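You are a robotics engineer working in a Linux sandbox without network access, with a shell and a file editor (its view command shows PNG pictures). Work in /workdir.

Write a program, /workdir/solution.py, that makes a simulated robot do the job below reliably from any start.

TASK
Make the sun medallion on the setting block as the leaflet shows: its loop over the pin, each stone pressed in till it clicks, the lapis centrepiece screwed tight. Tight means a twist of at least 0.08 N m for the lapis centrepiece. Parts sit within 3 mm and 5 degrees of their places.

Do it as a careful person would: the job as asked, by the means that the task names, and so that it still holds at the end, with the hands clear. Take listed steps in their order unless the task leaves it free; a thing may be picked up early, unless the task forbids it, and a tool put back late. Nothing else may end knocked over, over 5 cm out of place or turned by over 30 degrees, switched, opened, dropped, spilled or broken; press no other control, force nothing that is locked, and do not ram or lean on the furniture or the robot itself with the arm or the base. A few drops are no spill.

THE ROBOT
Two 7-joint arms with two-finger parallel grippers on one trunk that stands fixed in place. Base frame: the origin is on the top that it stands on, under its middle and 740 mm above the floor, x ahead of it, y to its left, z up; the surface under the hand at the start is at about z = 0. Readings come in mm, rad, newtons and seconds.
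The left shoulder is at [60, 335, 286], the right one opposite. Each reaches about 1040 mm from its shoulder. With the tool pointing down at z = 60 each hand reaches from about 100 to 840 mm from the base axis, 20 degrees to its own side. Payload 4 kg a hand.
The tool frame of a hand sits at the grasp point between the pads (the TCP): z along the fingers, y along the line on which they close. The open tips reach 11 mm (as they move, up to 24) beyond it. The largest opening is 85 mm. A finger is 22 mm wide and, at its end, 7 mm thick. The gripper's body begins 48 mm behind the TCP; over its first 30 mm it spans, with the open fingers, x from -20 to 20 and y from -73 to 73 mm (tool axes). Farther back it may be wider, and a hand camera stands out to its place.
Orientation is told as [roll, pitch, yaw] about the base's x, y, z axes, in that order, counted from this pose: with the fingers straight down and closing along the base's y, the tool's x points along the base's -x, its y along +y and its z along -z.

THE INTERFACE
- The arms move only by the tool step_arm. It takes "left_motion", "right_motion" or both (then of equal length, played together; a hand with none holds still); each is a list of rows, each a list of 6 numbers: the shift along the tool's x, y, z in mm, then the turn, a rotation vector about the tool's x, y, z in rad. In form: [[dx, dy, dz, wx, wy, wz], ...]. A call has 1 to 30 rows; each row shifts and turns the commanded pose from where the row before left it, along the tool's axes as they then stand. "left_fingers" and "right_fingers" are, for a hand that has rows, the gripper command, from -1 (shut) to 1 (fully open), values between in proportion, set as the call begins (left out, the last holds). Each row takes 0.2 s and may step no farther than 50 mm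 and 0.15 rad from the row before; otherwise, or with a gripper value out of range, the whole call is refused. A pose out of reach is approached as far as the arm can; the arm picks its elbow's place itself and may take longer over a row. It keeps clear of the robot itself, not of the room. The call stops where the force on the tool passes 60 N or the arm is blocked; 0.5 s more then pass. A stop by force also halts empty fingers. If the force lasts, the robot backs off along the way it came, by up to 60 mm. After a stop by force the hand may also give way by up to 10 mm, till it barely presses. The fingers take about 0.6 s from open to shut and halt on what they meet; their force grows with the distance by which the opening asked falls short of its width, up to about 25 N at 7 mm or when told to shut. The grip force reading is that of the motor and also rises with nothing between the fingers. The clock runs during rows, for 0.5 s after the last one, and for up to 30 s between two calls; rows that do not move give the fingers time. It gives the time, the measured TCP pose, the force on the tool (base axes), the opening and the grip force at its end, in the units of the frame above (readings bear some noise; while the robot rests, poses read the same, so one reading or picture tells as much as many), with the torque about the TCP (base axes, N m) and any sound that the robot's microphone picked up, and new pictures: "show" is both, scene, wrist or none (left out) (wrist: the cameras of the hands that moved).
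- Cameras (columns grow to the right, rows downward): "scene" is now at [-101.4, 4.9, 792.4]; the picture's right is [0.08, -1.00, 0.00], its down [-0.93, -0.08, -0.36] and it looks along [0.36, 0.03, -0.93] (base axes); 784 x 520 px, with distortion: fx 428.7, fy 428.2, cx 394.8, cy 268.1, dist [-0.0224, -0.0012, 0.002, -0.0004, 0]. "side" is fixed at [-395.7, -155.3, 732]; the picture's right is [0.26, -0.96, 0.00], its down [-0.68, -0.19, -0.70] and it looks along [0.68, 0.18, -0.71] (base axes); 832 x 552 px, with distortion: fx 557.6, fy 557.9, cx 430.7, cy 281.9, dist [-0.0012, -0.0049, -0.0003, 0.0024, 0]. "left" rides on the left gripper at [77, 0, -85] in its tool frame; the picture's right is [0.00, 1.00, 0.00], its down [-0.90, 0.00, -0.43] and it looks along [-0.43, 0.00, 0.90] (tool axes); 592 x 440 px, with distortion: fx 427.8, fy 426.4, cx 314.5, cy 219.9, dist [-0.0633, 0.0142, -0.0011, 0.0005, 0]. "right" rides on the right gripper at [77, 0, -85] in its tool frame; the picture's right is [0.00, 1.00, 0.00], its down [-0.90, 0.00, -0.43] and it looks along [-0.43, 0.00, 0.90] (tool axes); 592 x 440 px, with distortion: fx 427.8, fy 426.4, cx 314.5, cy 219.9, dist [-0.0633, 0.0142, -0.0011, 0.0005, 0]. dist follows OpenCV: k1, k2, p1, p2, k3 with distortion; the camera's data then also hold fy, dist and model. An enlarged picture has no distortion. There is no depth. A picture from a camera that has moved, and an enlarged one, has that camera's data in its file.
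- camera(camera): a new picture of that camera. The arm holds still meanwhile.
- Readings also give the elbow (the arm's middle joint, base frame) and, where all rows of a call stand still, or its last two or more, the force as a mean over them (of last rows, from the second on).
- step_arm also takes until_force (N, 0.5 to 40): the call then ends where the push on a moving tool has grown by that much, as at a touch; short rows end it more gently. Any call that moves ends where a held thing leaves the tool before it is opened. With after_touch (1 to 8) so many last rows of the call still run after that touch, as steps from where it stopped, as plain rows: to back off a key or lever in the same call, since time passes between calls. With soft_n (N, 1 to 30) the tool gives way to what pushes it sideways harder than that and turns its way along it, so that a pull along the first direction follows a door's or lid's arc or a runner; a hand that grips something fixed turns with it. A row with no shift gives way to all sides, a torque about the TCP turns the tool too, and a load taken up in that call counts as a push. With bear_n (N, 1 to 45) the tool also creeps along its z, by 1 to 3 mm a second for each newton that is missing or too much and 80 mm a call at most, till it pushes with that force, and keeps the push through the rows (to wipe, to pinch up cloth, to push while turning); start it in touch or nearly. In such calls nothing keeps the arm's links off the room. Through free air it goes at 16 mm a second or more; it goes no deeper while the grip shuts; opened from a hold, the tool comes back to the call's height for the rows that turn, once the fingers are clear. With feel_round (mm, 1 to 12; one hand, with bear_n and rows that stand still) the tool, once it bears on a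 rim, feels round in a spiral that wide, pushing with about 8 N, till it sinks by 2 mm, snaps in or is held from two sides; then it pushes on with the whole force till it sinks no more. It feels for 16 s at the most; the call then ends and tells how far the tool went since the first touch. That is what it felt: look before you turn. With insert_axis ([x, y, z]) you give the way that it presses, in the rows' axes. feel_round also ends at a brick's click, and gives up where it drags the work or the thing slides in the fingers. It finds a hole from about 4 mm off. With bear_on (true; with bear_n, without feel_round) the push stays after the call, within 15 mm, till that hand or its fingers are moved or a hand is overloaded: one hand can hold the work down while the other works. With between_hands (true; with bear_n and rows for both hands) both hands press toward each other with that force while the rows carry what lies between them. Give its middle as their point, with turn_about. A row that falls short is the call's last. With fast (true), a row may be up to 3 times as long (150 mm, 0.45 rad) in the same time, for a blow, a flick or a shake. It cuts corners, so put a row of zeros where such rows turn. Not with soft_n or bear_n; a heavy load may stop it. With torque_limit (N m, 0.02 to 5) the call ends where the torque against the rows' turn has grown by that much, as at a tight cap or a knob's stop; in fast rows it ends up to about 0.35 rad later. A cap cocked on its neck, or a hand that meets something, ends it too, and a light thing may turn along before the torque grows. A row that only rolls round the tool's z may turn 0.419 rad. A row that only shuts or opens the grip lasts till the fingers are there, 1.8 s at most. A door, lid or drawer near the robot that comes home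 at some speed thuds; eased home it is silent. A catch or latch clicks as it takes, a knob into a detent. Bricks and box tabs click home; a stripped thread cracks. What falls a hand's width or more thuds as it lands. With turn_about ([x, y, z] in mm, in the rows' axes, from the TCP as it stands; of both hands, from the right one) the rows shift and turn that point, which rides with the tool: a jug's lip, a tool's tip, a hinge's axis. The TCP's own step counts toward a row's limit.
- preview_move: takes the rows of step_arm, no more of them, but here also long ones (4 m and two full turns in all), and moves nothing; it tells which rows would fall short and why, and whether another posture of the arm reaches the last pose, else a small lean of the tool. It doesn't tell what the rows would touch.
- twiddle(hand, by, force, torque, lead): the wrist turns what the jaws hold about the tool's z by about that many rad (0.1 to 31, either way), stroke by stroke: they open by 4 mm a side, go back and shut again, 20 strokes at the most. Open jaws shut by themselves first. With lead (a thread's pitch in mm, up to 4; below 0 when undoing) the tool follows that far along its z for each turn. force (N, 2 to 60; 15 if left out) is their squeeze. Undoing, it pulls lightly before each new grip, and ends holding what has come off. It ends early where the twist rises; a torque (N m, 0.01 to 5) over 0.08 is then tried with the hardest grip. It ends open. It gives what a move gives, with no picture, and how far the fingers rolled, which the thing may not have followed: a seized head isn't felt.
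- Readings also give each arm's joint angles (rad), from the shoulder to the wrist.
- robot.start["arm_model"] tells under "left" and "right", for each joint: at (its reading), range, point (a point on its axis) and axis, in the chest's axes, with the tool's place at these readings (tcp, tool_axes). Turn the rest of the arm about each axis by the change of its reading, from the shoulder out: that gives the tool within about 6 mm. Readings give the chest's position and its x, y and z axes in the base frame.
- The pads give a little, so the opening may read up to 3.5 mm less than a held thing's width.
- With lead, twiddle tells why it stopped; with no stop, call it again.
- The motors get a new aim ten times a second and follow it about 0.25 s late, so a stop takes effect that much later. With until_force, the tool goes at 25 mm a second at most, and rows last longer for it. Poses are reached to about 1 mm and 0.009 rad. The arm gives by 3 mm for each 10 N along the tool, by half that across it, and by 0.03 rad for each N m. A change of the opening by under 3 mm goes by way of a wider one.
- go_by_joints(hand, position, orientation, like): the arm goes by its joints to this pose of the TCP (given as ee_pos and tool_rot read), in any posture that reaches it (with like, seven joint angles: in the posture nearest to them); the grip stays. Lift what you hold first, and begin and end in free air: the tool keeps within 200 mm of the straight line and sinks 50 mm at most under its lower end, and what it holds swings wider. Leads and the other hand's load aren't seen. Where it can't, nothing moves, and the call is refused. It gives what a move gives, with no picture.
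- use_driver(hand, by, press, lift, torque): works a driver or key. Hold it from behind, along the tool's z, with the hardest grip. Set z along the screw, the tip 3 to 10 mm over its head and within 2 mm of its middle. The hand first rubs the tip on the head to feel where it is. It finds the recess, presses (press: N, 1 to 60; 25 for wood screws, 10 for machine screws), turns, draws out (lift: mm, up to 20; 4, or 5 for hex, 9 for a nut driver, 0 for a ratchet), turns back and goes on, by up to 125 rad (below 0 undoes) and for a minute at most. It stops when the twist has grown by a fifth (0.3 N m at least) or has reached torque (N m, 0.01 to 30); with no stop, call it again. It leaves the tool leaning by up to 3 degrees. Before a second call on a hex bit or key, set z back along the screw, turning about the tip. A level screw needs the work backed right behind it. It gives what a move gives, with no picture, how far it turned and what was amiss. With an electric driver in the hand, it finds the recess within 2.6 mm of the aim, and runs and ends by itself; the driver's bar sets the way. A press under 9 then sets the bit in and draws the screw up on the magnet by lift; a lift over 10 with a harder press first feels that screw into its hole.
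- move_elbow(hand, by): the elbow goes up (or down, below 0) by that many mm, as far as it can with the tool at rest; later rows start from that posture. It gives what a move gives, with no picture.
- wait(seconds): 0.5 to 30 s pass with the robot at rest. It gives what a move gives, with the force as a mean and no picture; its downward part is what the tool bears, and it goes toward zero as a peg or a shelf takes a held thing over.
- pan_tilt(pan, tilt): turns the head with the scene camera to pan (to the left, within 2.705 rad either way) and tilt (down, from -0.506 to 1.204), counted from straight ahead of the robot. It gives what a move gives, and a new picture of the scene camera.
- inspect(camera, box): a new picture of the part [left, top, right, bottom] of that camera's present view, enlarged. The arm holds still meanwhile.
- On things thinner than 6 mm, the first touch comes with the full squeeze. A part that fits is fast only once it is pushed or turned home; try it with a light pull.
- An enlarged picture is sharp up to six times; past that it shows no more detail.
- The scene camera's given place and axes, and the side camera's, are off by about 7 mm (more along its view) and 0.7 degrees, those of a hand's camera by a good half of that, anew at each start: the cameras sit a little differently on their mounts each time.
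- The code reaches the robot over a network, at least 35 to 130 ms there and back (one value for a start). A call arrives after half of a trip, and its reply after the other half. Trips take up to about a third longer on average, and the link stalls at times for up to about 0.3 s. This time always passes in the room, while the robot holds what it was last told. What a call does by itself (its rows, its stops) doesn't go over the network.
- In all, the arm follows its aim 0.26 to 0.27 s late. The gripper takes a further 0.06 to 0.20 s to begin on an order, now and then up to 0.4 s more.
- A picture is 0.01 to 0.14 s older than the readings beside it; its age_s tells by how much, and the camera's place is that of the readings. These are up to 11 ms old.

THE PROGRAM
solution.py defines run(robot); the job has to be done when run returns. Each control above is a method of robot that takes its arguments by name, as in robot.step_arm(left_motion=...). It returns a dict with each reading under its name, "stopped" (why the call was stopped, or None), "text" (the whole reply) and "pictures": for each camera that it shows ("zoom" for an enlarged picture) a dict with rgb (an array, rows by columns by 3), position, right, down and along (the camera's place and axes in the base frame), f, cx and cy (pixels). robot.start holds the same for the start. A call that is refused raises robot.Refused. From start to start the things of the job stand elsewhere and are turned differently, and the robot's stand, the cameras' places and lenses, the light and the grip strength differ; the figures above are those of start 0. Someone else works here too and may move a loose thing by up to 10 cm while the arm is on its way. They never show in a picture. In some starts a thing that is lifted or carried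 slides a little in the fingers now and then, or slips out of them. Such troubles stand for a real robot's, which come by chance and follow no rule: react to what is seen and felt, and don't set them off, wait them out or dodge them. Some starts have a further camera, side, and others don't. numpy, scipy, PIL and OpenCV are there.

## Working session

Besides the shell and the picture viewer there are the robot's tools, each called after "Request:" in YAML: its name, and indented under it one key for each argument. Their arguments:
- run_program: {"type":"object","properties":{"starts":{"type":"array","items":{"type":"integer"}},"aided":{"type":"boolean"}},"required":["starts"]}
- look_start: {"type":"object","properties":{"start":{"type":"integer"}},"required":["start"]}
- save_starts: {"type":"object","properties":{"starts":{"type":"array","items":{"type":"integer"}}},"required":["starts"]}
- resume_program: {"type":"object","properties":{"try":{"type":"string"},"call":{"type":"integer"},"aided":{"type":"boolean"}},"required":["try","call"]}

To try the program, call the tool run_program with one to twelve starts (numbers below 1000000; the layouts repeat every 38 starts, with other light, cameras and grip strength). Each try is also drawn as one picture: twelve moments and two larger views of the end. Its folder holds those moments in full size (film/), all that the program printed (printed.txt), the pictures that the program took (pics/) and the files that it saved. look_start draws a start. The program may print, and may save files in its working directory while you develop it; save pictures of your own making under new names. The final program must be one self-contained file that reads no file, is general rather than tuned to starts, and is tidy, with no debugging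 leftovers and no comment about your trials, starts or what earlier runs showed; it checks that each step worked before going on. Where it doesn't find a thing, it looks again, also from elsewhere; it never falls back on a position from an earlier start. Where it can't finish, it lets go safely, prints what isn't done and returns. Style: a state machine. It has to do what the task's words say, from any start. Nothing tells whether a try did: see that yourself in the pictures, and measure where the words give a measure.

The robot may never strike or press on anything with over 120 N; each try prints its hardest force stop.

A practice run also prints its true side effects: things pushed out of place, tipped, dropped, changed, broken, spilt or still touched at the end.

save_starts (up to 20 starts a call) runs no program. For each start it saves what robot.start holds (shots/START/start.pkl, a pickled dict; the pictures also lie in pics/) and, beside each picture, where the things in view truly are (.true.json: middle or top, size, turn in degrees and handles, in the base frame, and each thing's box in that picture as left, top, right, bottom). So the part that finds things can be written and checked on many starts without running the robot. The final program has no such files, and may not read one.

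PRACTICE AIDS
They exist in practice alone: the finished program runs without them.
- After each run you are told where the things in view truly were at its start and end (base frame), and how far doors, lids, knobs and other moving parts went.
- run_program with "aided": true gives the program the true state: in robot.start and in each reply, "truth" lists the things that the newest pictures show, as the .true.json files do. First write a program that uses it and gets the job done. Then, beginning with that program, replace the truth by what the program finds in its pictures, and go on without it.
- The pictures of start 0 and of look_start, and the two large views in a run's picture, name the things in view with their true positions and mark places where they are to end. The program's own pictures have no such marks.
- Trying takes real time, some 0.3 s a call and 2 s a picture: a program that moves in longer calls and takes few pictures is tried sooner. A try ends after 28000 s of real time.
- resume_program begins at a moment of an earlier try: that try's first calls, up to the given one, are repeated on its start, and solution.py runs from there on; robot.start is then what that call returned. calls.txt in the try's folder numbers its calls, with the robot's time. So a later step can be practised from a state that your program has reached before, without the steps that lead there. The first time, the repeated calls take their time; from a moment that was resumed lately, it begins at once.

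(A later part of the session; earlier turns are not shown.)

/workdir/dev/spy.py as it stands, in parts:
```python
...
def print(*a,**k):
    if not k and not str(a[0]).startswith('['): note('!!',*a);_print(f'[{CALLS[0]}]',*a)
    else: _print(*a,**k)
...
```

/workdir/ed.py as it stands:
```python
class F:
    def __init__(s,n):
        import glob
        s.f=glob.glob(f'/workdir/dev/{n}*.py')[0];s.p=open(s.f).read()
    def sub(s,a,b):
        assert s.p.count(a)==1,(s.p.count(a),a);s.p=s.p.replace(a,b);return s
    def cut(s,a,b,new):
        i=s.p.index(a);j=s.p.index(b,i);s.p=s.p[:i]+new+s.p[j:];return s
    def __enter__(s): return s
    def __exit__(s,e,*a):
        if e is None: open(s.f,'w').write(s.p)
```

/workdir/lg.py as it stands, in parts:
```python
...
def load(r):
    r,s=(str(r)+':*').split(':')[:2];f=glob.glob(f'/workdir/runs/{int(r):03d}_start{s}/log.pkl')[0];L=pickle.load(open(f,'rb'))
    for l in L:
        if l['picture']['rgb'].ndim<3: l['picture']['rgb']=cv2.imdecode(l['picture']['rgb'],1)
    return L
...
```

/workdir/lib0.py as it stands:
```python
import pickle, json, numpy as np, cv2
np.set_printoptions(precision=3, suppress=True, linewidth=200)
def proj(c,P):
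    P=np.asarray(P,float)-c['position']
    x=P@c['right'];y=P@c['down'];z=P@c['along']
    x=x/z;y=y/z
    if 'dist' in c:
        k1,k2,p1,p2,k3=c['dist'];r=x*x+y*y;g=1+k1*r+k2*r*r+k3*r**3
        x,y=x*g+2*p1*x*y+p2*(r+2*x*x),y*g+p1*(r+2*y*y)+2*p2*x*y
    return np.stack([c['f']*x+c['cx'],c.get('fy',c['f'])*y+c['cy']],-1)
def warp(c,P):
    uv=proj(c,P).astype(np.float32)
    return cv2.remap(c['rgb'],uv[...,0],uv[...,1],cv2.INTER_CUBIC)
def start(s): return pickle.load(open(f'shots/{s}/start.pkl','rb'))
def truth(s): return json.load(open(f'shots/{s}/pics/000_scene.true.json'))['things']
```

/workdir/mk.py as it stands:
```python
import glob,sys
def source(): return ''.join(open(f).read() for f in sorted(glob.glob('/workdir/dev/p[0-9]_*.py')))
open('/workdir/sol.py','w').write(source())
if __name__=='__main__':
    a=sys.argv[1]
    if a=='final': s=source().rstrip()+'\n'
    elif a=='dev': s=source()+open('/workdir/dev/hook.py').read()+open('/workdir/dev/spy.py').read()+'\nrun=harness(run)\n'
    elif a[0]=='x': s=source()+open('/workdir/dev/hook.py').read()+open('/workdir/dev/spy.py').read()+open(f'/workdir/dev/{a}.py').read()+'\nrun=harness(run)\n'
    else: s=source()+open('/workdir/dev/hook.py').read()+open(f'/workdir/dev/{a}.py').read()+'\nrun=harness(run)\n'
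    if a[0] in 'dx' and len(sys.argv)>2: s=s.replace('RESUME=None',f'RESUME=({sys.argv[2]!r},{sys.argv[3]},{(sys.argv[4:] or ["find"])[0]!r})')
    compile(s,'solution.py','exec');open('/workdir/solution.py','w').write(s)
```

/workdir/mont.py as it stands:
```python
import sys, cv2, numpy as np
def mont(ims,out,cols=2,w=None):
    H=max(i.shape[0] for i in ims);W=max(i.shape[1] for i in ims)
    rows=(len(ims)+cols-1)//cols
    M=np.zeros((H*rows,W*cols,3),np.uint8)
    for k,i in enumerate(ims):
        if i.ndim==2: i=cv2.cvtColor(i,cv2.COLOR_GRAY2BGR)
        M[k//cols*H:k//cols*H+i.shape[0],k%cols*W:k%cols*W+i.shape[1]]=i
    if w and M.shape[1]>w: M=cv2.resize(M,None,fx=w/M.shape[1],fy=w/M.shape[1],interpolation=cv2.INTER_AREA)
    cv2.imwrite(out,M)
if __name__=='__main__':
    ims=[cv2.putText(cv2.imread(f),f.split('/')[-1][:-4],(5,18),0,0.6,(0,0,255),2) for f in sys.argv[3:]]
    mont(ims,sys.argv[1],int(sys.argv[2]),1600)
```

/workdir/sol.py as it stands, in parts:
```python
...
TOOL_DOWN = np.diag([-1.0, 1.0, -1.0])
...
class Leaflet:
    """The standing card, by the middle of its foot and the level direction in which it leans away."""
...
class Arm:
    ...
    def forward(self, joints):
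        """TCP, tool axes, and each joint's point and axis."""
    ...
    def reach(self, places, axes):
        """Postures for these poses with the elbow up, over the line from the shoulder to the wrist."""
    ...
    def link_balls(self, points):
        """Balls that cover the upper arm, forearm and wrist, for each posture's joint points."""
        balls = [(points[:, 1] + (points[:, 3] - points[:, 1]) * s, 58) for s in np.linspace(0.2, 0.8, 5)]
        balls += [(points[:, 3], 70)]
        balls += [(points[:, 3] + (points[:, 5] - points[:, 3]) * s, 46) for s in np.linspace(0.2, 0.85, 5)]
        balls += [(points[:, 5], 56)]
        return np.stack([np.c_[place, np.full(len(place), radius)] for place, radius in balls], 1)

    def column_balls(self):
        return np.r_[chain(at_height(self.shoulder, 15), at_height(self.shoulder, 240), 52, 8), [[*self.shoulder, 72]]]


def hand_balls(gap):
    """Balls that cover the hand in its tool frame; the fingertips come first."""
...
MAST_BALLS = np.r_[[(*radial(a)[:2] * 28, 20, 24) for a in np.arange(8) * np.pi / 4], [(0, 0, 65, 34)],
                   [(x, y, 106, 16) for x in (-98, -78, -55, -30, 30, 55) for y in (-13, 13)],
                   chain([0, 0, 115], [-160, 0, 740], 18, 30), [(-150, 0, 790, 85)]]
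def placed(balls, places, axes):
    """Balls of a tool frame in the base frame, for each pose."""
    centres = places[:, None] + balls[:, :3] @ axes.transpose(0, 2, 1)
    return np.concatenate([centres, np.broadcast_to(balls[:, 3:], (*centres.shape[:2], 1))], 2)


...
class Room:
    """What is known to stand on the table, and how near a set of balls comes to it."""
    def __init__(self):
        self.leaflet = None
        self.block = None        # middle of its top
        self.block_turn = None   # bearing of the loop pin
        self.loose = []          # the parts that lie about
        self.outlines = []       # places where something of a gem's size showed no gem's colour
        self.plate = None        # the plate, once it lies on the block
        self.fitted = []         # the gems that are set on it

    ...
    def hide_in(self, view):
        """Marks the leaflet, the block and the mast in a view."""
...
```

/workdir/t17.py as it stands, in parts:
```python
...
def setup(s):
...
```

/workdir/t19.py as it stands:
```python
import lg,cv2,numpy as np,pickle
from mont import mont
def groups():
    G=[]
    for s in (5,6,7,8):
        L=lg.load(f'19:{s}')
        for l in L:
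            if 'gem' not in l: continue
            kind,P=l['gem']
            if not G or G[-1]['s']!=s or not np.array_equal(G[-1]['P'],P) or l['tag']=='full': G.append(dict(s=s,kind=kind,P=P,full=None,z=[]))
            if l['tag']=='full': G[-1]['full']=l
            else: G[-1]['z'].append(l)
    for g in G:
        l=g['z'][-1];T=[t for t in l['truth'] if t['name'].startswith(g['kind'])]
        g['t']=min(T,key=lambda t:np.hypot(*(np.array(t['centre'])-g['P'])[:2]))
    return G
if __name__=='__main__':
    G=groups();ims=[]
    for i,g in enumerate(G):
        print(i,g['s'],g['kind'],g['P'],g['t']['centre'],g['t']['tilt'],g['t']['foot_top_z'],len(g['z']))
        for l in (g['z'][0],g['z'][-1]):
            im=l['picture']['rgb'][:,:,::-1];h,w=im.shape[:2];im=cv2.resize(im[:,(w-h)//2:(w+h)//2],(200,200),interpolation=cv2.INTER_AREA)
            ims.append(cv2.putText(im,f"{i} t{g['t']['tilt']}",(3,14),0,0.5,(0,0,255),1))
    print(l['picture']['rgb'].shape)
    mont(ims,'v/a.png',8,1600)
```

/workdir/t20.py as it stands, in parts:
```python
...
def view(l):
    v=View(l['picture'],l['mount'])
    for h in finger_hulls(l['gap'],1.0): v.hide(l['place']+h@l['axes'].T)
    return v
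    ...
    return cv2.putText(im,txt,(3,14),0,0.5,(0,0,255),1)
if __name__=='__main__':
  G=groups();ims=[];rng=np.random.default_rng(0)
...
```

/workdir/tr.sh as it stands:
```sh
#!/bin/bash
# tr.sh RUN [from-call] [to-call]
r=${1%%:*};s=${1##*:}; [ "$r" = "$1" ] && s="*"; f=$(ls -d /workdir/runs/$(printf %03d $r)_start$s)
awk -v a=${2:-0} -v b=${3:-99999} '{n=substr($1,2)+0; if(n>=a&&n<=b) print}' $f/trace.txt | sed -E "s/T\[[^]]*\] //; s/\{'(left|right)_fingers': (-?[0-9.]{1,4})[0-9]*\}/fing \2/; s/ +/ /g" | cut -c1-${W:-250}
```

Request:
run_program:
  starts: [0,6,8,17,21,24,25,35]

```text
start 0: the program ran to its end; ended at 222 s after 96 calls; force stops 0; side effects: none; picture: runs/023_start0/film.png
truly, at the start (base frame, mm): brass sun plate middle [306.0, 257.0, 10.0], turned -35.0 degrees; carnelian stone middle [164.0, 55.0, 7.0], turned 174.0 degrees; carnelian stone middle [139.0, -226.0, 7.0], turned 55.0 degrees; howlite stone middle [-111.0, -10.0, 7.0], turned -24.0 degrees; howlite stone middle [345.0, 89.0, 7.0], turned 174.0 degrees; turquoise stone middle [154.0, -279.0, 7.0], turned -158.0 degrees; turquoise stone middle [214.0, -47.0, 7.0], turned -6.0 degrees; amethyst stone middle [137.0, -68.0, 7.0], turned 160.0 degrees; amethyst stone middle [241.0, -76.0, 7.0], turned 67.0 degrees; lapis centrepiece middle [102.0, 171.0, 10.0], turned -88.0 degrees; leaflet middle [419.0, -133.0, 133.0], turned -134.0 degrees
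truly, at the end (base frame, mm): brass sun plate middle [284.0, 21.0, 56.0], turned -135.0 degrees; carnelian stone middle [318.0, 7.0, 56.0], turned 175.0 degrees; carnelian stone middle [198.0, -285.0, 7.0], turned 55.0 degrees; howlite stone middle [-111.0, -10.0, 7.0], turned -24.0 degrees; howlite stone middle [345.0, 89.0, 7.0], turned 174.0 degrees; turquoise stone middle [154.0, -279.0, 7.0], turned -158.0 degrees; turquoise stone middle [214.0, -47.0, 7.0], turned -6.0 degrees; amethyst stone middle [137.0, -68.0, 7.0], turned 160.0 degrees; amethyst stone middle [241.0, -76.0, 7.0], turned 67.0 degrees; lapis centrepiece middle [102.0, 171.0, 10.0], turned -88.0 degrees
[69] Setback: the carnelian isn't where it was
[79] Setback: the left arm can't go there: it found no way there; nothing moved
[80] Setback: the left arm can't go there: it found no way there; nothing moved
[80] Setback: the left arm finds no free way
[80] Setback: the left arm finds no free way
[80] Setback: the left arm finds no free way
[80] Setback: the left arm finds no free way
[84] Setback: the left arm can't go there: it found no way there; nothing moved
[87] Setback: the left arm can't go there: it found no way there; nothing moved
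[87] Setback: there is no room to grip the carnelian
[93] Setback: the left arm finds no free way
[93] Setback: the left arm finds no free way
[95] Setback: there is no room to grip the carnelian
[95] Not done: carnelian, howlite, howlite, turquoise, turquoise, amethyst, amethyst, lapis
[96] calls 96 pics 27 sim 221.5 real 207 cpu 52

start 6: the program ran to its end; ended at 503 s after 214 calls; force stops 0; side effects: none; picture: runs/023_start6/film.png
truly, at the start (base frame, mm): brass sun plate middle [255.0, 420.0, 10.0], turned -157.0 degrees; carnelian stone middle [212.0, -2.0, 7.0], turned 139.0 degrees; carnelian stone middle [141.0, 205.0, 7.0], turned -130.0 degrees; howlite stone middle [310.0, -84.0, 7.0], turned -46.0 degrees; howlite stone middle [192.0, 162.0, 7.0], turned -65.0 degrees; turquoise stone middle [80.0, -119.0, 7.0], turned -124.0 degrees; turquoise stone middle [81.0, -231.0, 7.0], turned -9.0 degrees; amethyst stone middle [301.0, -36.0, 7.0], turned 77.0 degrees; amethyst stone middle [306.0, 250.0, 7.0], turned 2.0 degrees; lapis centrepiece middle [123.0, 151.0, 10.0], turned -11.0 degrees; leaflet middle [486.0, 115.0, 133.0], turned -90.0 degrees
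truly, at the end (base frame, mm): brass sun plate middle [285.0, 116.0, 56.0], turned -91.0 degrees; carnelian stone middle [318.0, 101.0, 56.0], turned 93.0 degrees; carnelian stone middle [319.0, 129.0, 56.0], turned 155.0 degrees; howlite stone middle [299.0, 149.0, 56.0], turned 26.0 degrees; howlite stone middle [298.0, 82.0, 56.0], turned -13.0 degrees; turquoise stone middle [271.0, 150.0, 56.0], turned -155.0 degrees; turquoise stone middle [270.0, 82.0, 56.0], turned -31.0 degrees; amethyst stone middle [251.0, 102.0, 56.0], turned 159.0 degrees; amethyst stone middle [251.0, 130.0, 56.0], turned -65.0 degrees; lapis centrepiece middle [285.0, 116.0, 69.0], turned -26.0 degrees
[213] The medallion is finished.
[214] calls 214 pics 49 sim 502.7 real 457 cpu 18

start 8: the program ran to its end; ended at 547 s after 315 calls; force stops 0; side effects: none; picture: runs/023_start8/film.png
truly, at the start (base frame, mm): brass sun plate middle [269.0, 304.0, 10.0], turned 76.0 degrees; carnelian stone middle [144.0, 97.0, 7.0], turned 83.0 degrees; carnelian stone middle [279.0, -75.0, 7.0], turned -129.0 degrees; howlite stone middle [149.0, -6.0, 7.0], turned -1.0 degrees; howlite stone middle [213.0, 114.0, 7.0], turned 27.0 degrees; turquoise stone middle [285.0, 22.0, 7.0], turned 95.0 degrees; turquoise stone middle [219.0, -45.0, 7.0], turned 79.0 degrees; amethyst stone middle [239.0, 62.0, 7.0], turned 29.0 degrees; amethyst stone middle [336.0, 2.0, 7.0], turned 83.0 degrees; lapis centrepiece middle [278.0, 454.0, 10.0], turned -83.0 degrees; leaflet middle [478.0, 101.0, 133.0], turned -92.0 degrees
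truly, at the end (base frame, mm): brass sun plate middle [285.0, 166.0, 56.0], turned -90.0 degrees; carnelian stone middle [319.0, 180.0, 56.0], turned 45.0 degrees; carnelian stone middle [319.0, 152.0, 56.0], turned -16.0 degrees; howlite stone middle [299.0, 199.0, 56.0], turned -69.0 degrees; howlite stone middle [299.0, 132.0, 56.0], turned 64.0 degrees; turquoise stone middle [271.0, 132.0, 56.0], turned 35.0 degrees; turquoise stone middle [271.0, 199.0, 56.0], turned -101.0 degrees; amethyst stone middle [251.0, 180.0, 56.0], turned 164.0 degrees; amethyst stone middle [336.0, 2.0, 7.0], turned 83.0 degrees; lapis centrepiece middle [278.0, 454.0, 10.0], turned -83.0 degrees
[95] Setback: the howlite isn't where it was
[102] Setback: the howlite isn't where it was
[109] Setback: the howlite isn't where it was
[116] Setback: the howlite isn't where it was
[123] Setback: the howlite isn't where it was
[130] Setback: the howlite isn't where it was
[137] Setback: the howlite isn't where it was
[144] Setback: the howlite isn't where it was
[231] Setback: the amethyst isn't where it was
[238] Setback: the amethyst isn't where it was
[245] Setback: the amethyst isn't where it was
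[252] Setback: the amethyst isn't where it was
[259] Setback: the amethyst isn't where it was
[266] Setback: the amethyst isn't where it was
[273] Setback: the amethyst isn't where it was
[280] Setback: the amethyst isn't where it was
[287] Setback: the amethyst isn't where it was
[294] Setback: the amethyst isn't where it was
[301] Setback: the amethyst isn't where it was
[308] Setback: the amethyst isn't where it was
[313] Stopping: the amethyst can't be brought to its place
[314] Not done: amethyst, lapis
[315] calls 315 pics 107 sim 547.1 real 445 cpu 42

start 17: the program ran to its end; ended at 559 s after 230 calls; force stops 0; side effects: none; picture: runs/023_start17/film.png
truly, at the start (base frame, mm): brass sun plate middle [217.0, 376.0, 10.0], turned 159.0 degrees; carnelian stone middle [188.0, -226.0, 7.0], turned -166.0 degrees; carnelian stone middle [131.0, -48.0, 7.0], turned 145.0 degrees; howlite stone middle [119.0, 59.0, 7.0], turned -54.0 degrees; howlite stone middle [206.0, -84.0, 7.0], turned -150.0 degrees; turquoise stone middle [288.0, -12.0, 7.0], turned 116.0 degrees; turquoise stone middle [18.0, -135.0, 7.0], turned 177.0 degrees; amethyst stone middle [307.0, -71.0, 7.0], turned 44.0 degrees; amethyst stone middle [172.0, 188.0, 7.0], turned 59.0 degrees; lapis centrepiece middle [73.0, 238.0, 10.0], turned -69.0 degrees; leaflet middle [434.0, 192.0, 133.0], turned -88.0 degrees
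truly, at the end (base frame, mm): brass sun plate middle [235.0, 115.0, 56.0], turned -89.0 degrees; carnelian stone middle [269.0, 102.0, 56.0], turned -83.0 degrees; carnelian stone middle [268.0, 129.0, 56.0], turned 71.0 degrees; howlite stone middle [249.0, 81.0, 56.0], turned -37.0 degrees; howlite stone middle [248.0, 149.0, 56.0], turned -172.0 degrees; turquoise stone middle [220.0, 148.0, 56.0], turned 132.0 degrees; turquoise stone middle [222.0, 81.0, 56.0], turned -13.0 degrees; amethyst stone middle [201.0, 100.0, 56.0], turned 99.0 degrees; amethyst stone middle [201.0, 128.0, 56.0], turned -16.0 degrees; lapis centrepiece middle [235.0, 115.0, 69.0], turned -158.0 degrees; leaflet middle [434.0, 192.0, 133.0], turned -88.0 degrees
[82] Setback: there is no room to grip the howlite
[136] Setback: the turquoise isn't where it was
[229] The medallion is finished.
[230] calls 230 pics 53 sim 558.6 real 502 cpu 32

start 21: the program ran to its end; ended at 525 s after 223 calls; force stops 0; side effects: none; picture: runs/023_start21/film.png
truly, at the start (base frame, mm): brass sun plate middle [104.0, 193.0, 10.0], turned 179.0 degrees; carnelian stone middle [139.0, -136.0, 7.0], turned -177.0 degrees; carnelian stone middle [216.0, -92.0, 7.0], turned 35.0 degrees; howlite stone middle [-75.0, -202.0, 7.0], turned -111.0 degrees; howlite stone middle [91.0, -43.0, 7.0], turned -138.0 degrees; turquoise stone middle [226.0, -137.0, 7.0], turned -61.0 degrees; turquoise stone middle [239.0, -293.0, 7.0], turned 73.0 degrees; amethyst stone middle [186.0, -212.0, 7.0], turned -22.0 degrees; amethyst stone middle [202.0, 115.0, 7.0], turned 32.0 degrees; lapis centrepiece middle [-65.0, 64.0, 10.0], turned 24.0 degrees; leaflet middle [380.0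, 14.0, 133.0], turned -87.0 degrees
truly, at the end (base frame, mm): brass sun plate middle [185.0, 16.0, 56.0], turned -90.0 degrees; carnelian stone middle [218.0, 30.0, 56.0], turned 138.0 degrees; carnelian stone middle [218.0, 2.0, 56.0], turned -9.0 degrees; howlite stone middle [199.0, -18.0, 56.0], turned -58.0 degrees; howlite stone middle [198.0, 49.0, 56.0], turned -56.0 degrees; turquoise stone middle [170.0, 49.0, 56.0], turned -31.0 degrees; turquoise stone middle [171.0, -18.0, 56.0], turned 5.0 degrees; amethyst stone middle [151.0, 1.0, 56.0], turned -75.0 degrees; amethyst stone middle [151.0, 29.0, 56.0], turned 17.0 degrees; lapis centrepiece middle [185.0, 16.0, 69.0], turned 115.0 degrees
[222] The medallion is finished.
[223] calls 223 pics 48 sim 525.4 real 465 cpu 22

start 24: the program ran to its end; ended at 525 s after 218 calls; force stops 0; side effects: none; picture: runs/023_start24/film.png
truly, at the start (base frame, mm): brass sun plate middle [233.0, 440.0, 10.0], turned -76.0 degrees; carnelian stone middle [88.0, 33.0, 7.0], turned 168.0 degrees; carnelian stone middle [105.0, 167.0, 7.0], turned 65.0 degrees; howlite stone middle [233.0, -13.0, 7.0], turned 125.0 degrees; howlite stone middle [232.0, 124.0, 7.0], turned -12.0 degrees; turquoise stone middle [371.0, 120.0, 7.0], turned 99.0 degrees; turquoise stone middle [119.0, 94.0, 7.0], turned 90.0 degrees; amethyst stone middle [329.0, 61.0, 7.0], turned -42.0 degrees; amethyst stone middle [280.0, -38.0, 7.0], turned 69.0 degrees; lapis centrepiece middle [189.0, 251.0, 10.0], turned 105.0 degrees; leaflet middle [544.0, 131.0, 133.0], turned -89.0 degrees
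truly, at the end (base frame, mm): brass sun plate middle [335.0, 215.0, 56.0], turned -89.0 degrees; carnelian stone middle [369.0, 202.0, 56.0], turned 178.0 degrees; carnelian stone middle [369.0, 230.0, 56.0], turned 50.0 degrees; howlite stone middle [349.0, 249.0, 56.0], turned -158.0 degrees; howlite stone middle [349.0, 182.0, 56.0], turned 40.0 degrees; turquoise stone middle [321.0, 249.0, 56.0], turned -170.0 degrees; turquoise stone middle [322.0, 181.0, 56.0], turned -52.0 degrees; amethyst stone middle [301.0, 229.0, 56.0], turned 49.0 degrees; amethyst stone middle [302.0, 201.0, 56.0], turned 123.0 degrees; lapis centrepiece middle [335.0, 215.0, 69.0], turned 2.0 degrees
[126] Setback: the right arm was stopped: stopped (right hand): the held thing left the tool; the commanded pose is now the measured one
[217] The medallion is finished.
[218] calls 218 pics 49 sim 525.1 real 475 cpu 20

start 25: the program ran to its end; ended at 305 s after 184 calls; force stops 0; side effects: none; picture: runs/023_start25/film.png
truly, at the start (base frame, mm): brass sun plate middle [396.0, 228.0, 10.0], turned -24.0 degrees; carnelian stone middle [273.0, 69.0, 7.0], turned -64.0 degrees; carnelian stone middle [197.0, -78.0, 7.0], turned -105.0 degrees; howlite stone middle [288.0, -129.0, 7.0], turned -162.0 degrees; howlite stone middle [173.0, 20.0, 7.0], turned 3.0 degrees; turquoise stone middle [126.0, -291.0, 7.0], turned -105.0 degrees; turquoise stone middle [398.0, -42.0, 7.0], turned 140.0 degrees; amethyst stone middle [213.0, -162.0, 7.0], turned 41.0 degrees; amethyst stone middle [307.0, 142.0, 7.0], turned -28.0 degrees; lapis centrepiece middle [443.0, 59.0, 10.0], turned -108.0 degrees; leaflet middle [439.0, -181.0, 133.0], turned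 -134.0 degrees
truly, at the end (base frame, mm): brass sun plate middle [318.0, -15.0, 56.0], turned -135.0 degrees; carnelian stone middle [352.0, -28.0, 56.0], turned -110.0 degrees; carnelian stone middle [332.0, -48.0, 56.0], turned -150.0 degrees; howlite stone middle [352.0, 0.0, 56.0], turned -87.0 degrees; howlite stone middle [304.0, -48.0, 56.0], turned 57.0 degrees; turquoise stone middle [126.0, -291.0, 7.0], turned -105.0 degrees; turquoise stone middle [332.0, 19.0, 56.0], turned 140.0 degrees; amethyst stone middle [213.0, -162.0, 7.0], turned 41.0 degrees; amethyst stone middle [307.0, 142.0, 7.0], turned -28.0 degrees; lapis centrepiece middle [443.0, 59.0, 10.0], turned -108.0 degrees
[135] Setback: the left hand didn't get there: it fell short
[139] Setback: the left hand didn't get there: it fell short
[143] Setback: the left hand didn't get there: it fell short
[147] Setback: the left hand didn't get there: it fell short
[151] Setback: the left hand didn't get there: it fell short
[155] Setback: the left hand didn't get there: it fell short
[159] Setback: the left hand didn't get there: it fell short
[163] Setback: the left hand didn't get there: it fell short
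[167] Setback: the left hand didn't get there: it fell short
[171] Setback: the left hand didn't get there: it fell short
[175] Setback: the left hand didn't get there: it fell short
[179] Setback: the left hand didn't get there: it fell short
[182] Stopping: the turquoise can't be brought to its place
[183] Not done: turquoise, amethyst, amethyst, lapis
[184] calls 184 pics 45 sim 304.8 real 256 cpu 21

start 35: the program ran to its end; ended at 491 s after 222 calls; force stops 0; side effects: none; picture: runs/023_start35/film.png
truly, at the start (base frame, mm): brass sun plate middle [252.0, 278.0, 10.0], turned -46.0 degrees; carnelian stone middle [-94.0, -126.0, 7.0], turned 92.0 degrees; carnelian stone middle [237.0, 30.0, 7.0], turned 0.0 degrees; howlite stone middle [-36.0, -189.0, 7.0], turned 115.0 degrees; howlite stone middle [139.0, -145.0, 7.0], turned -174.0 degrees; turquoise stone middle [299.0, 2.0, 7.0], turned 160.0 degrees; turquoise stone middle [88.0, -71.0, 7.0], turned 39.0 degrees; amethyst stone middle [129.0, -7.0, 7.0], turned 155.0 degrees; amethyst stone middle [20.0, -131.0, 7.0], turned -52.0 degrees; lapis centrepiece middle [390.0, 119.0, 10.0], turned -18.0 degrees; leaflet middle [354.0, -191.0, 133.0], turned -135.0 degrees
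truly, at the end (base frame, mm): brass sun plate middle [213.0, -49.0, 56.0], turned -134.0 degrees; carnelian stone middle [227.0, -83.0, 56.0], turned -5.0 degrees; carnelian stone middle [246.0, -63.0, 56.0], turned 0.0 degrees; howlite stone middle [199.0, -83.0, 56.0], turned 56.0 degrees; howlite stone middle [246.0, -35.0, 56.0], turned -129.0 degrees; turquoise stone middle [226.0, -15.0, 56.0], turned 115.0 degrees; turquoise stone middle [179.0, -63.0, 56.0], turned -19.0 degrees; amethyst stone middle [198.0, -15.0, 56.0], turned -158.0 degrees; amethyst stone middle [179.0, -35.0, 56.0], turned 2.0 degrees; lapis centrepiece middle [213.0, -49.0, 69.0], turned -107.0 degrees; leaflet middle [354.0, -191.0, 133.0], turned -135.0 degrees
[221] The medallion is finished.
[222] calls 222 pics 49 sim 490.5 real 454 cpu 23
```

```bash
cd /workdir && W=190 ./tr.sh 23:8 90 96 | grep -v "==" ; echo; W=190 ./tr.sh 23:8 226 231 | grep -v "=="; echo; W=330 ./tr.sh 23:25 131 139 | grep -v "=="; echo;  W=190 ./tr.sh 23:0 65 87 | grep -v "==\|pic "
```

```text
[90] step_ r t185.7 p[298.0, 199.7, 78.7] r[0.0, 0.002, 2.754] F[0.4, 0.3, 0.8] g22.4/0.1 q7 -1.522 fing -0.48 
[91] step_ r t186.9 p[298.6, 199.5, 111.5] r[-0.002, 0.002, 2.754] F[-0.6, 1.0, -0.3] g22.4/0.0 q7 -1.52 
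[91] > choose_grip right [205.71 112.83 29.38] [ 0. 0. -165.] gap 22.0
[92] go_by r t189.4 p[205.1, 112.8, 108.9] r[-0.002, 0.004, -2.876] F[-0.3, -1.2, -1.0] g22.4/0.1 q7 -0.993 
[93] pic 24 look_round
[93] > find_gems ((amethyst [238.24 61.33 0. ]) (turquoise [283.97 22.02 0. ]) (howlite [208.91 112.05 0. ]))
[93] > choose_grip right [203.11 110.5 29.38] [ 0. 0. -165.] gap 26.0
[94] step_ r t191.6 p[202.3, 110.1, 49.0] r[0.0, 0.002, -2.878] F[-0.5, -0.5, -0.6] g26.6/0.1 q7 -0.998 fing -0.38 
[95] pic 25 examine
[95] > pose_gem ([211.6 113.14 7.5 ] [0. 0. 1.] 0.316 howlite)
[95] !! Setback: the howlite isn't where it was
[96] step_ r t194.3 p[202.6, 110.6, 115.9] r[0.0, 0.002, -2.878] F[-0.1, 0.9, 0.0] g26.6/0.0 q7 -0.998 

[226] pic 68 head
[226] > find_gems ((amethyst [335.44 1.69 0. ]))
[227] pic 69 head
[227] > find_gems ()
[227] > choose_grip right [335.44 1.69 29.38] [ 0. 0. -150.] gap 27.0
[228] go_by r t454.4 p[335.4, 1.3, 109.0] r[0.002, 0.002, -2.615] F[-0.4, -0.4, -0.1] g22.3/0.0 q7 -0.363 
[229] pic 70 look_round
[229] > find_gems ((amethyst [335.68 1.03 0. ]))
[229] > choose_grip right [335.68 1.03 29.38] [ 0. 0. -150.] gap 27.0
[230] step_ r t456.3 p[334.5, 0.1, 48.6] r[0.002, 0.002, -2.622] F[-0.3, 0.1, 0.0] g27.6/0.0 q7 -0.372 fing -0.36 
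[231] pic 71 examine
[231] > pose_gem ([327.9 9.1 7.5] [0. 0. 1.] 0.065 howlite)
[231] !! Setback: the amethyst isn't where it was

[131] go_by r t246.9 p[185.8, -298.2, 440.2] r[0.002, 0.003, -0.818] F[-0.6, 0.3, 0.8] g22.1/0.0 q7 1.943 
[132] go_by r t249.7 p[174.0, -392.2, 439.6] r[0.002, 0.002, -1.59] F[0.0, 0.2, -1.0] g22.1/0.1 q7 1.955 
[133] go_by l t253.8 p[143.5, -281.6, 108.7] r[0.0, -0.201, -2.618] F[0.2, 0.0, 0.8] g26.8/0.0 q7 -1.81 
[134] pic 32 look_round
[134] > find_gems ((turquoise [ 125.8 -290.38 0. ]) (None [ 106.77 -326.66 0. ]))
[134] > choose_grip left [ 129.94 -287.99 30.4 ] [ 0. -11.46 -150. ] gap 26.0
[135] step_ l t255.2 p[140.2, -283.8, 89.7] r[0.0, -0.202, -2.618] F[-0.5, 0.7, -0.1] g26.8/0.0 q7 -1.808 fing -0.38 ["left hand out of reach, approached as far as the arm can: row 2 (row 2: the arm would meet the robot's body; short by 19.0 mm and 0.0 rad)"]
[135] !! Setback: the left hand didn't get there: it fell short
[136] step_ l t256.1 p[140.3, -283.8, 92.2] r[0.0, -0.202, -2.618] F[-0.2, 0.1, 0.2] g26.8/0.1 q7 -1.808 ["left hand out of reach, approached as far as the arm can: row 1 (row 1: the arm would meet the robot's body; short by 6.0 mm and 0.0 rad)"]
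[136] > choose_grip left [ 129.94 -287.99 30.4 ] [ 0. -11.46 -150. ] gap 26.0
[137] go_by l t257.3 p[143.7, -279.6, 108.6] r[0.0, -0.202, -2.618] F[0.5, -0.4, 0.5] g26.8/0.2 q7 -1.808 
[138] pic 33 look_round
[138] > find_gems ((turquoise [ 126.02 -290.47 0. ]) (None [ 106.94 -324.45 0. ]))
[138] > choose_grip left [ 130.16 -288.07 30.4 ] [ 0. -11.46 -150. ] gap 26.0
[139] step_ l t258.7 p[139.3, -282.4, 88.4] r[0.0, -0.202, -2.618] F[0.1, -0.6, -0.3] g26.8/0.0 q7 -1.806 fing -0.38 ["left hand out of reach, approached as far as the arm can: row 2 (row 2: the arm would meet the robot's body; short by 20.0 mm and 0.0 rad)"]
[139] !! Setback: the left hand didn't get there: it fell short

[65] go_by r t132.3 p[185.6, -297.7, 439.9] r[-0.002, 0.002, -2.669] F[0.6, -0.3, -0.4] g21.5/0.0 q7 0.119 
[66] go_by l t137.5 p[142.7, -221.8, 109.6] r[0.0, 0.0, 2.36] F[0.6, 1.2, 0.0] g27.6/0.0 q7 -0.651 
[67] > find_gems ((carnelian [ 139.78 -225.45 0. ]) (turquoise [ 154.12 -278.3 0. ]) (howlite [ 61.51 -286.84 0. ]) (None [ 107.62 -329.57 0. ]))
[67] > choose_grip left [ 139.78 -225.45 29.38] [ 0. 0. 135.] gap 27.0
[68] step_ l t139.4 p[139.5, -226.1, 50.1] r[0.002, 0.0, 2.36] F[-0.4, -0.6, 0.3] g27.6/0.0 q7 -0.66 fing -0.36 
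[69] > pose_gem ([ 146.4 -230.83 7.5 ] [0. 0. 1.] 0.158 howlite)
[69] !! Setback: the carnelian isn't where it was
[70] step_ l t142.4 p[139.5, -225.6, 114.4] r[0.002, 0.0, 2.36] F[-0.6, -0.2, 0.4] g27.6/0.0 q7 -0.66 
[71] go_by_joints REFUSED it found no way there; nothing moved
[72] go_by_joints REFUSED it found no way there; nothing moved
[73] go_by_joints REFUSED it found no way there; nothing moved
[74] go_by_joints REFUSED it found no way there; nothing moved
[75] go_by l t145.4 p[147.0, -222.4, 136.6] r[0.004, -0.002, 3.011] F[0.0, 0.5, -0.3] g27.6/0.0 q7 -1.279 
[76] go_by_joints REFUSED it found no way there; nothing moved
[77] go_by l t154.7 p[147.4, -212.8, 158.3] r[0.003, 0.0, -2.096] F[-0.7, -1.2, 0.9] g27.6/0.0 q7 -2.435 
[78] > find_gems ((carnelian [ 198.77 -284.91 0. ]) (turquoise [ 154.28 -278.95 0. ]) (None [ 106.01 -317.87 0. ]))
[78] > choose_grip left [ 197.22 -290.71 29.38] [ 0. 0. -105.] gap 26.0
[79] go_by_joints REFUSED it found no way there; nothing moved
[79] !! Setback: the left arm can't go there: it found no way there; nothing moved
[79] > choose_grip left [ 197.22 -290.71 29.38] [ 0. 0. -105.] gap 26.0
[80] go_by_joints REFUSED it found no way there; nothing moved
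[80] !! Setback: the left arm can't go there: it found no way there; nothing moved
[80] > choose_grip left [ 198.15 -289.65 28.9 ] [ 0. 11.46 -97.5 ] gap 26.0
[80] !! Setback: the left arm finds no free way
[80] > choose_grip left [ 198.15 -289.65 28.9 ] [ 0. 11.46 -97.5 ] gap 26.0
[80] !! Setback: the left arm finds no free way
[80] > choose_grip left [ 198.77 -295.57 27.7 ] [ 0. 11.46 -90. ] gap 24.0
[80] !! Setback: the left arm finds no free way
[80] > choose_grip left [ 198.77 -295.57 27.7 ] [ 0. 11.46 -90. ] gap 24.0
[80] !! Setback: the left arm finds no free way
[80] > choose_grip left [ 186.13 -275.21 27.8 ] [ 0. -28.65 -37.5 ] gap 24.0
[81] go_by l t185.3 p[215.5, -16.5, 329.7] r[-0.003, -0.004, -1.848] F[-0.3, 0.1, -0.1] g27.6/0.0 q7 -2.429 
[82] go_by_joints REFUSED it found no way there; nothing moved
[83] go_by l t192.4 p[218.2, -145.4, 204.5] r[-0.166, 0.162, 1.96] F[-0.1, -0.1, 1.0] g27.6/0.0 q7 -0.239 
[84] go_by_joints REFUSED it found no way there; nothing moved
[84] !! Setback: the left arm can't go there: it found no way there; nothing moved
[84] > choose_grip left [ 186.13 -275.21 27.8 ] [ 0. -28.65 -37.5 ] gap 24.0
[85] go_by_joints REFUSED it found no way there; nothing moved
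[86] go_by l t197.3 p[194.4, -201.8, 146.7] r[-0.335, -0.136, 0.705] F[0.0, 0.8, 0.7] g27.6/0.0 q7 0.89 
[87] go_by_joints REFUSED it found no way there; nothing moved
[87] !! Setback: the left arm can't go there: it found no way there; nothing moved
[87] > choose_grip None
[87] !! Setback: there is no room to grip the carnelian
```

```bash
cd /workdir && cat > t30.py <<'EOF'
import mk,lg,pickle,glob,sys
from sol import *
from t20 import view
from mont import mont
def room_of(run,s,call=None):
    class U(pickle.Unpickler):
        def persistent_load(s,i): return None
    fs=sorted(glob.glob(f'runs/{run:03d}_start{s}/job*.pkl'),key=lambda f:int(f.split('job')[1][:-4]))
    J=U(open(fs[0],'rb')).load()['room'];room=Room();room.block=J['block'];room.block_turn=J['block_turn'];room.leaflet=Leaflet(J['leaflet']['foot'],J['leaflet']['facing']);return room
if __name__=='__main__':
  ims=[]
  for s,idx in((8,(24,25,70,71)),(25,(32,)),(0,(18,19))):
    L=lg.load(f'23:{s}');room=room_of(23,s)
    for i in idx:
        v=view(L[i]);room.hide_in(v);im=v.rgb[:,:,::-1].copy();im[v.clear==0,2]=220;ims.append(cv2.putText(cv2.resize(im,(440,330)),f'{s}.{i}',(3,20),0,0.7,(0,255,0),2))
  mont(ims,'v/a.png',4,1760)
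EOF
python3 t30.py
```

```text
(no output)
```

View /workdir/v/a.png

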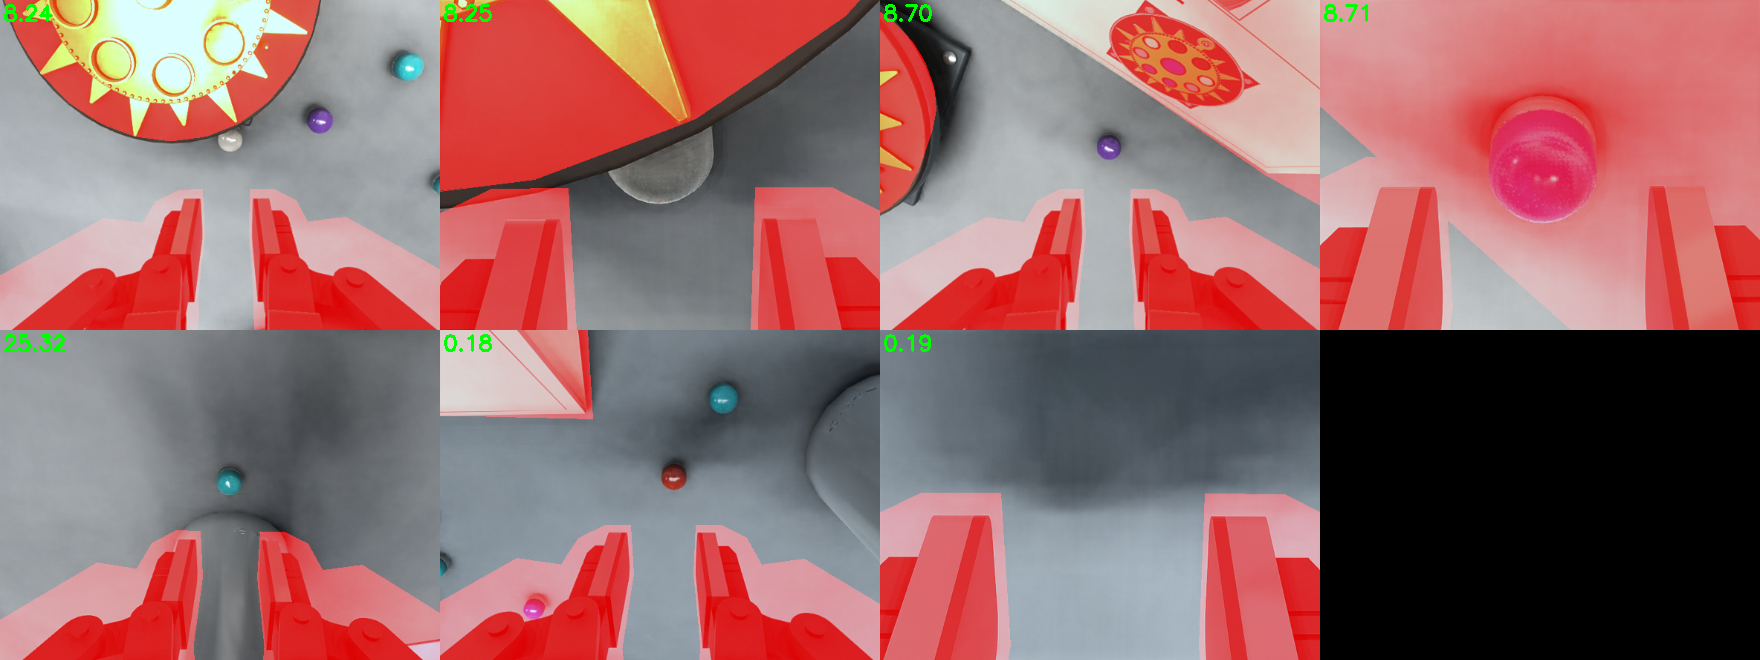

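```bash
cd /workdir && cat > t31.py <<'EOF'
from t17 import *
import re,glob,lg
def gaps(job,h,p,r,gap):
    A=Rotation.from_euler('xyz',r).as_matrix()@TOOL_DOWN;q,ok=h.arm.reach(np.array(p,float),A)
    hb=placed(hand_balls(gap),np.array([p],float),A[None])[0];lb=h.arm.link_balls(h.arm.forward(q)[2])[0];W=np.r_[hb,lb];o=[]
    for name,B in(('ocol',h.other.arm.column_balls()),('mast',MAST_BALLS),('own',h.arm.column_balls())):
        X=hb if name=='own' else W
        D=np.linalg.norm(X[:,None,:3]-B[:,:3],axis=2)-X[:,3:]-B[:,3];i,j=np.unravel_index(D.argmin(),D.shape);o.append((D.min(),name,i,j,hand_balls(gap)[i] if i<len(hb) else 'link',B[j]))
    return min(o,key=lambda x:x[0])
job=setup(25);L=job.hands[0]
for p in([143.5,-281.6,108.7],[140.2,-283.8,89.7],[139.3,-282.4,88.4]): print(gaps(job,L,p,[0,-0.202,-2.618],26.8))
print(L.other.arm.shoulder)
# the smallest gaps at which the robot did move
rows=[]
for f in glob.glob('runs/02[13]_*/trace.txt')+glob.glob('runs/017_*/trace.txt'):
    s=int(f.split('start')[1].split('/')[0]);job=setup(s)
    for l in open(f):
        m=re.search(r'(go_by|step_) (l|r) t\S+ p(\[.*?\]) r(\[.*?\]).* g([0-9.]+)/',l)
        if m and 'out of reach' not in l:
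            p=eval(m[3])
            if p[2]<300 and (np.hypot(p[0]-60,abs(p[1])-335)<200 or np.hypot(*p[:2])<170):
                g=gaps(job,job.hands[m[2]=='r'],p,eval(m[4]),float(m[5]));rows.append((g[0],s,m[1],p,g[1:]))
for r in sorted(rows,key=lambda r:r[0])[:16]: print(f'{r[0]:.1f}',*r[1:])
EOF
python3 t31.py; grep -h "out of reach" runs/0[12]*/trace.txt | sed 's/.*out of reach//' | sed 's/[0-9.]\+/N/g' | sort | uniq -c
```

```text
(np.float64(18.166324204324468), 'ocol', np.int64(32), np.int64(8), array([   0.,    0., -170.,   41.]), array([  59.9, -330.1,  285.6,   72. ]))
(np.float64(17.152762037513753), 'ocol', np.int64(32), np.int64(8), array([   0.,    0., -170.,   41.]), array([  59.9, -330.1,  285.6,   72. ]))
(np.float64(17.384853769317033), 'ocol', np.int64(32), np.int64(8), array([   0.,    0., -170.,   41.]), array([  59.9, -330.1,  285.6,   72. ]))
[  59.9 -330.1  285.6]
-3.8 34 step_ [201.3, 204.9, 27.5] ('mast', np.int64(46), np.int64(40), 'link', array([-104.8,    0. ,  524.5,   18. ]))
-3.8 34 step_ [201.2, 205.0, 27.6] ('mast', np.int64(46), np.int64(40), 'link', array([-104.8,    0. ,  524.5,   18. ]))
0.0 34 step_ [191.0, 203.8, 45.9] ('mast', np.int64(46), np.int64(40), 'link', array([-104.8,    0. ,  524.5,   18. ]))
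7.4 20 step_ [83.9, 63.1, 29.6] ('mast', np.int64(30), np.int64(20), array([   0.,    0., -105.,   41.]), array([ 55.,  13., 106.,  16.]))
7.5 20 step_ [83.9, 63.2, 29.5] ('mast', np.int64(30), np.int64(20), array([   0.,    0., -105.,   41.]), array([ 55.,  13., 106.,  16.]))
8.9 34 go_by [178.9, 217.1, 109.5] ('ocol', np.int64(36), np.int64(6), array([ 81.,   0., -95.,  22.]), array([ 60. , 330. , 207.9,  52. ]))
9.6 3 step_ [178.7, -286.8, 30.7] ('ocol', np.int64(52), np.int64(8), 'link', array([  60.1, -330.1,  285.8,   72. ]))
9.8 4 step_ [96.8, 41.0, 29.1] ('mast', np.int64(23), np.int64(20), array([  4. , -36.3, -66. ,  18. ]), array([ 55.,  13., 106.,  16.]))
9.8 4 step_ [96.8, 40.8, 29.2] ('mast', np.int64(23), np.int64(20), array([  4., -39., -66.,  18.]), array([ 55.,  13., 106.,  16.]))
9.8 35 step_ [87.5, -69.9, 50.0] ('mast', np.int64(21), np.int64(19), array([ -4. , -39.5, -66. ,  18. ]), array([ 55., -13., 106.,  16.]))
10.1 17 step_ [-57.1, -139.0, 51.1] ('mast', np.int64(49), np.int64(37), 'link', array([-88.3,   0. , 459.8,  18. ]))
10.2 34 step_ [181.1, 217.6, 109.8] ('ocol', np.int64(36), np.int64(6), array([ 81.,   0., -95.,  22.]), array([ 60. , 330. , 207.9,  52. ]))
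10.3 21 step_ [-63.9, 67.8, 25.6] ('mast', np.int64(14), np.int64(3), array([-4. , 27.4, -3.6,  9. ]), array([-19.8,  19.8,  20. ,  24. ]))
10.4 4 step_ [100.1, 39.5, 47.2] ('mast', np.int64(22), np.int64(20), array([  4., -39., -42.,  18.]), array([ 55.,  13., 106.,  16.]))
10.6 19 step_ [117.1, 18.8, 26.3] ('mast', np.int64(30), np.int64(20), array([   0.,    0., -105.,   41.]), array([ 55.,  13., 106.,  16.]))
10.6 19 step_ [117.1, 18.9, 26.3] ('mast', np.int64(30), np.int64(20), array([   0.,    0., -105.,   41.]), array([ 55.,  13., 106.,  16.]))
      1 , approached as far as the arm can: row N (row N: joint N at its end (N is at the shoulder); short by N mm and N rad)', 'heard: pop']
      1 , approached as far as the arm can: row N (row N: the arm would meet the other arm; short by N mm and N rad)']
     19 , approached as far as the arm can: row N (row N: the arm would meet the robot's body; short by N mm and N rad)"]
```

```bash
cd /workdir/dev && ls && wc -l p*.py && cat ed.py mk.py && cat p1_head.py
```

```text
base.py
e1.py
e10.py
e11.py
e2.py
e3.py
e4.py
e5.py
e6.py
e7.py
e8.py
e9.py
ex.py
hook.py
kin.py
p1_head.py
p2_vision.py
p3_fit.py
p4_body.py
p5_plan.py
p6_job.py
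spy.py
x1.py
x2.py
x3.py
   100 p1_head.py
   245 p2_vision.py
   273 p3_fit.py
   124 p4_body.py
   422 p5_plan.py
   797 p6_job.py
  1961 totalcat: ed.py: No such file or directory
cat: mk.py: No such file or directory
```

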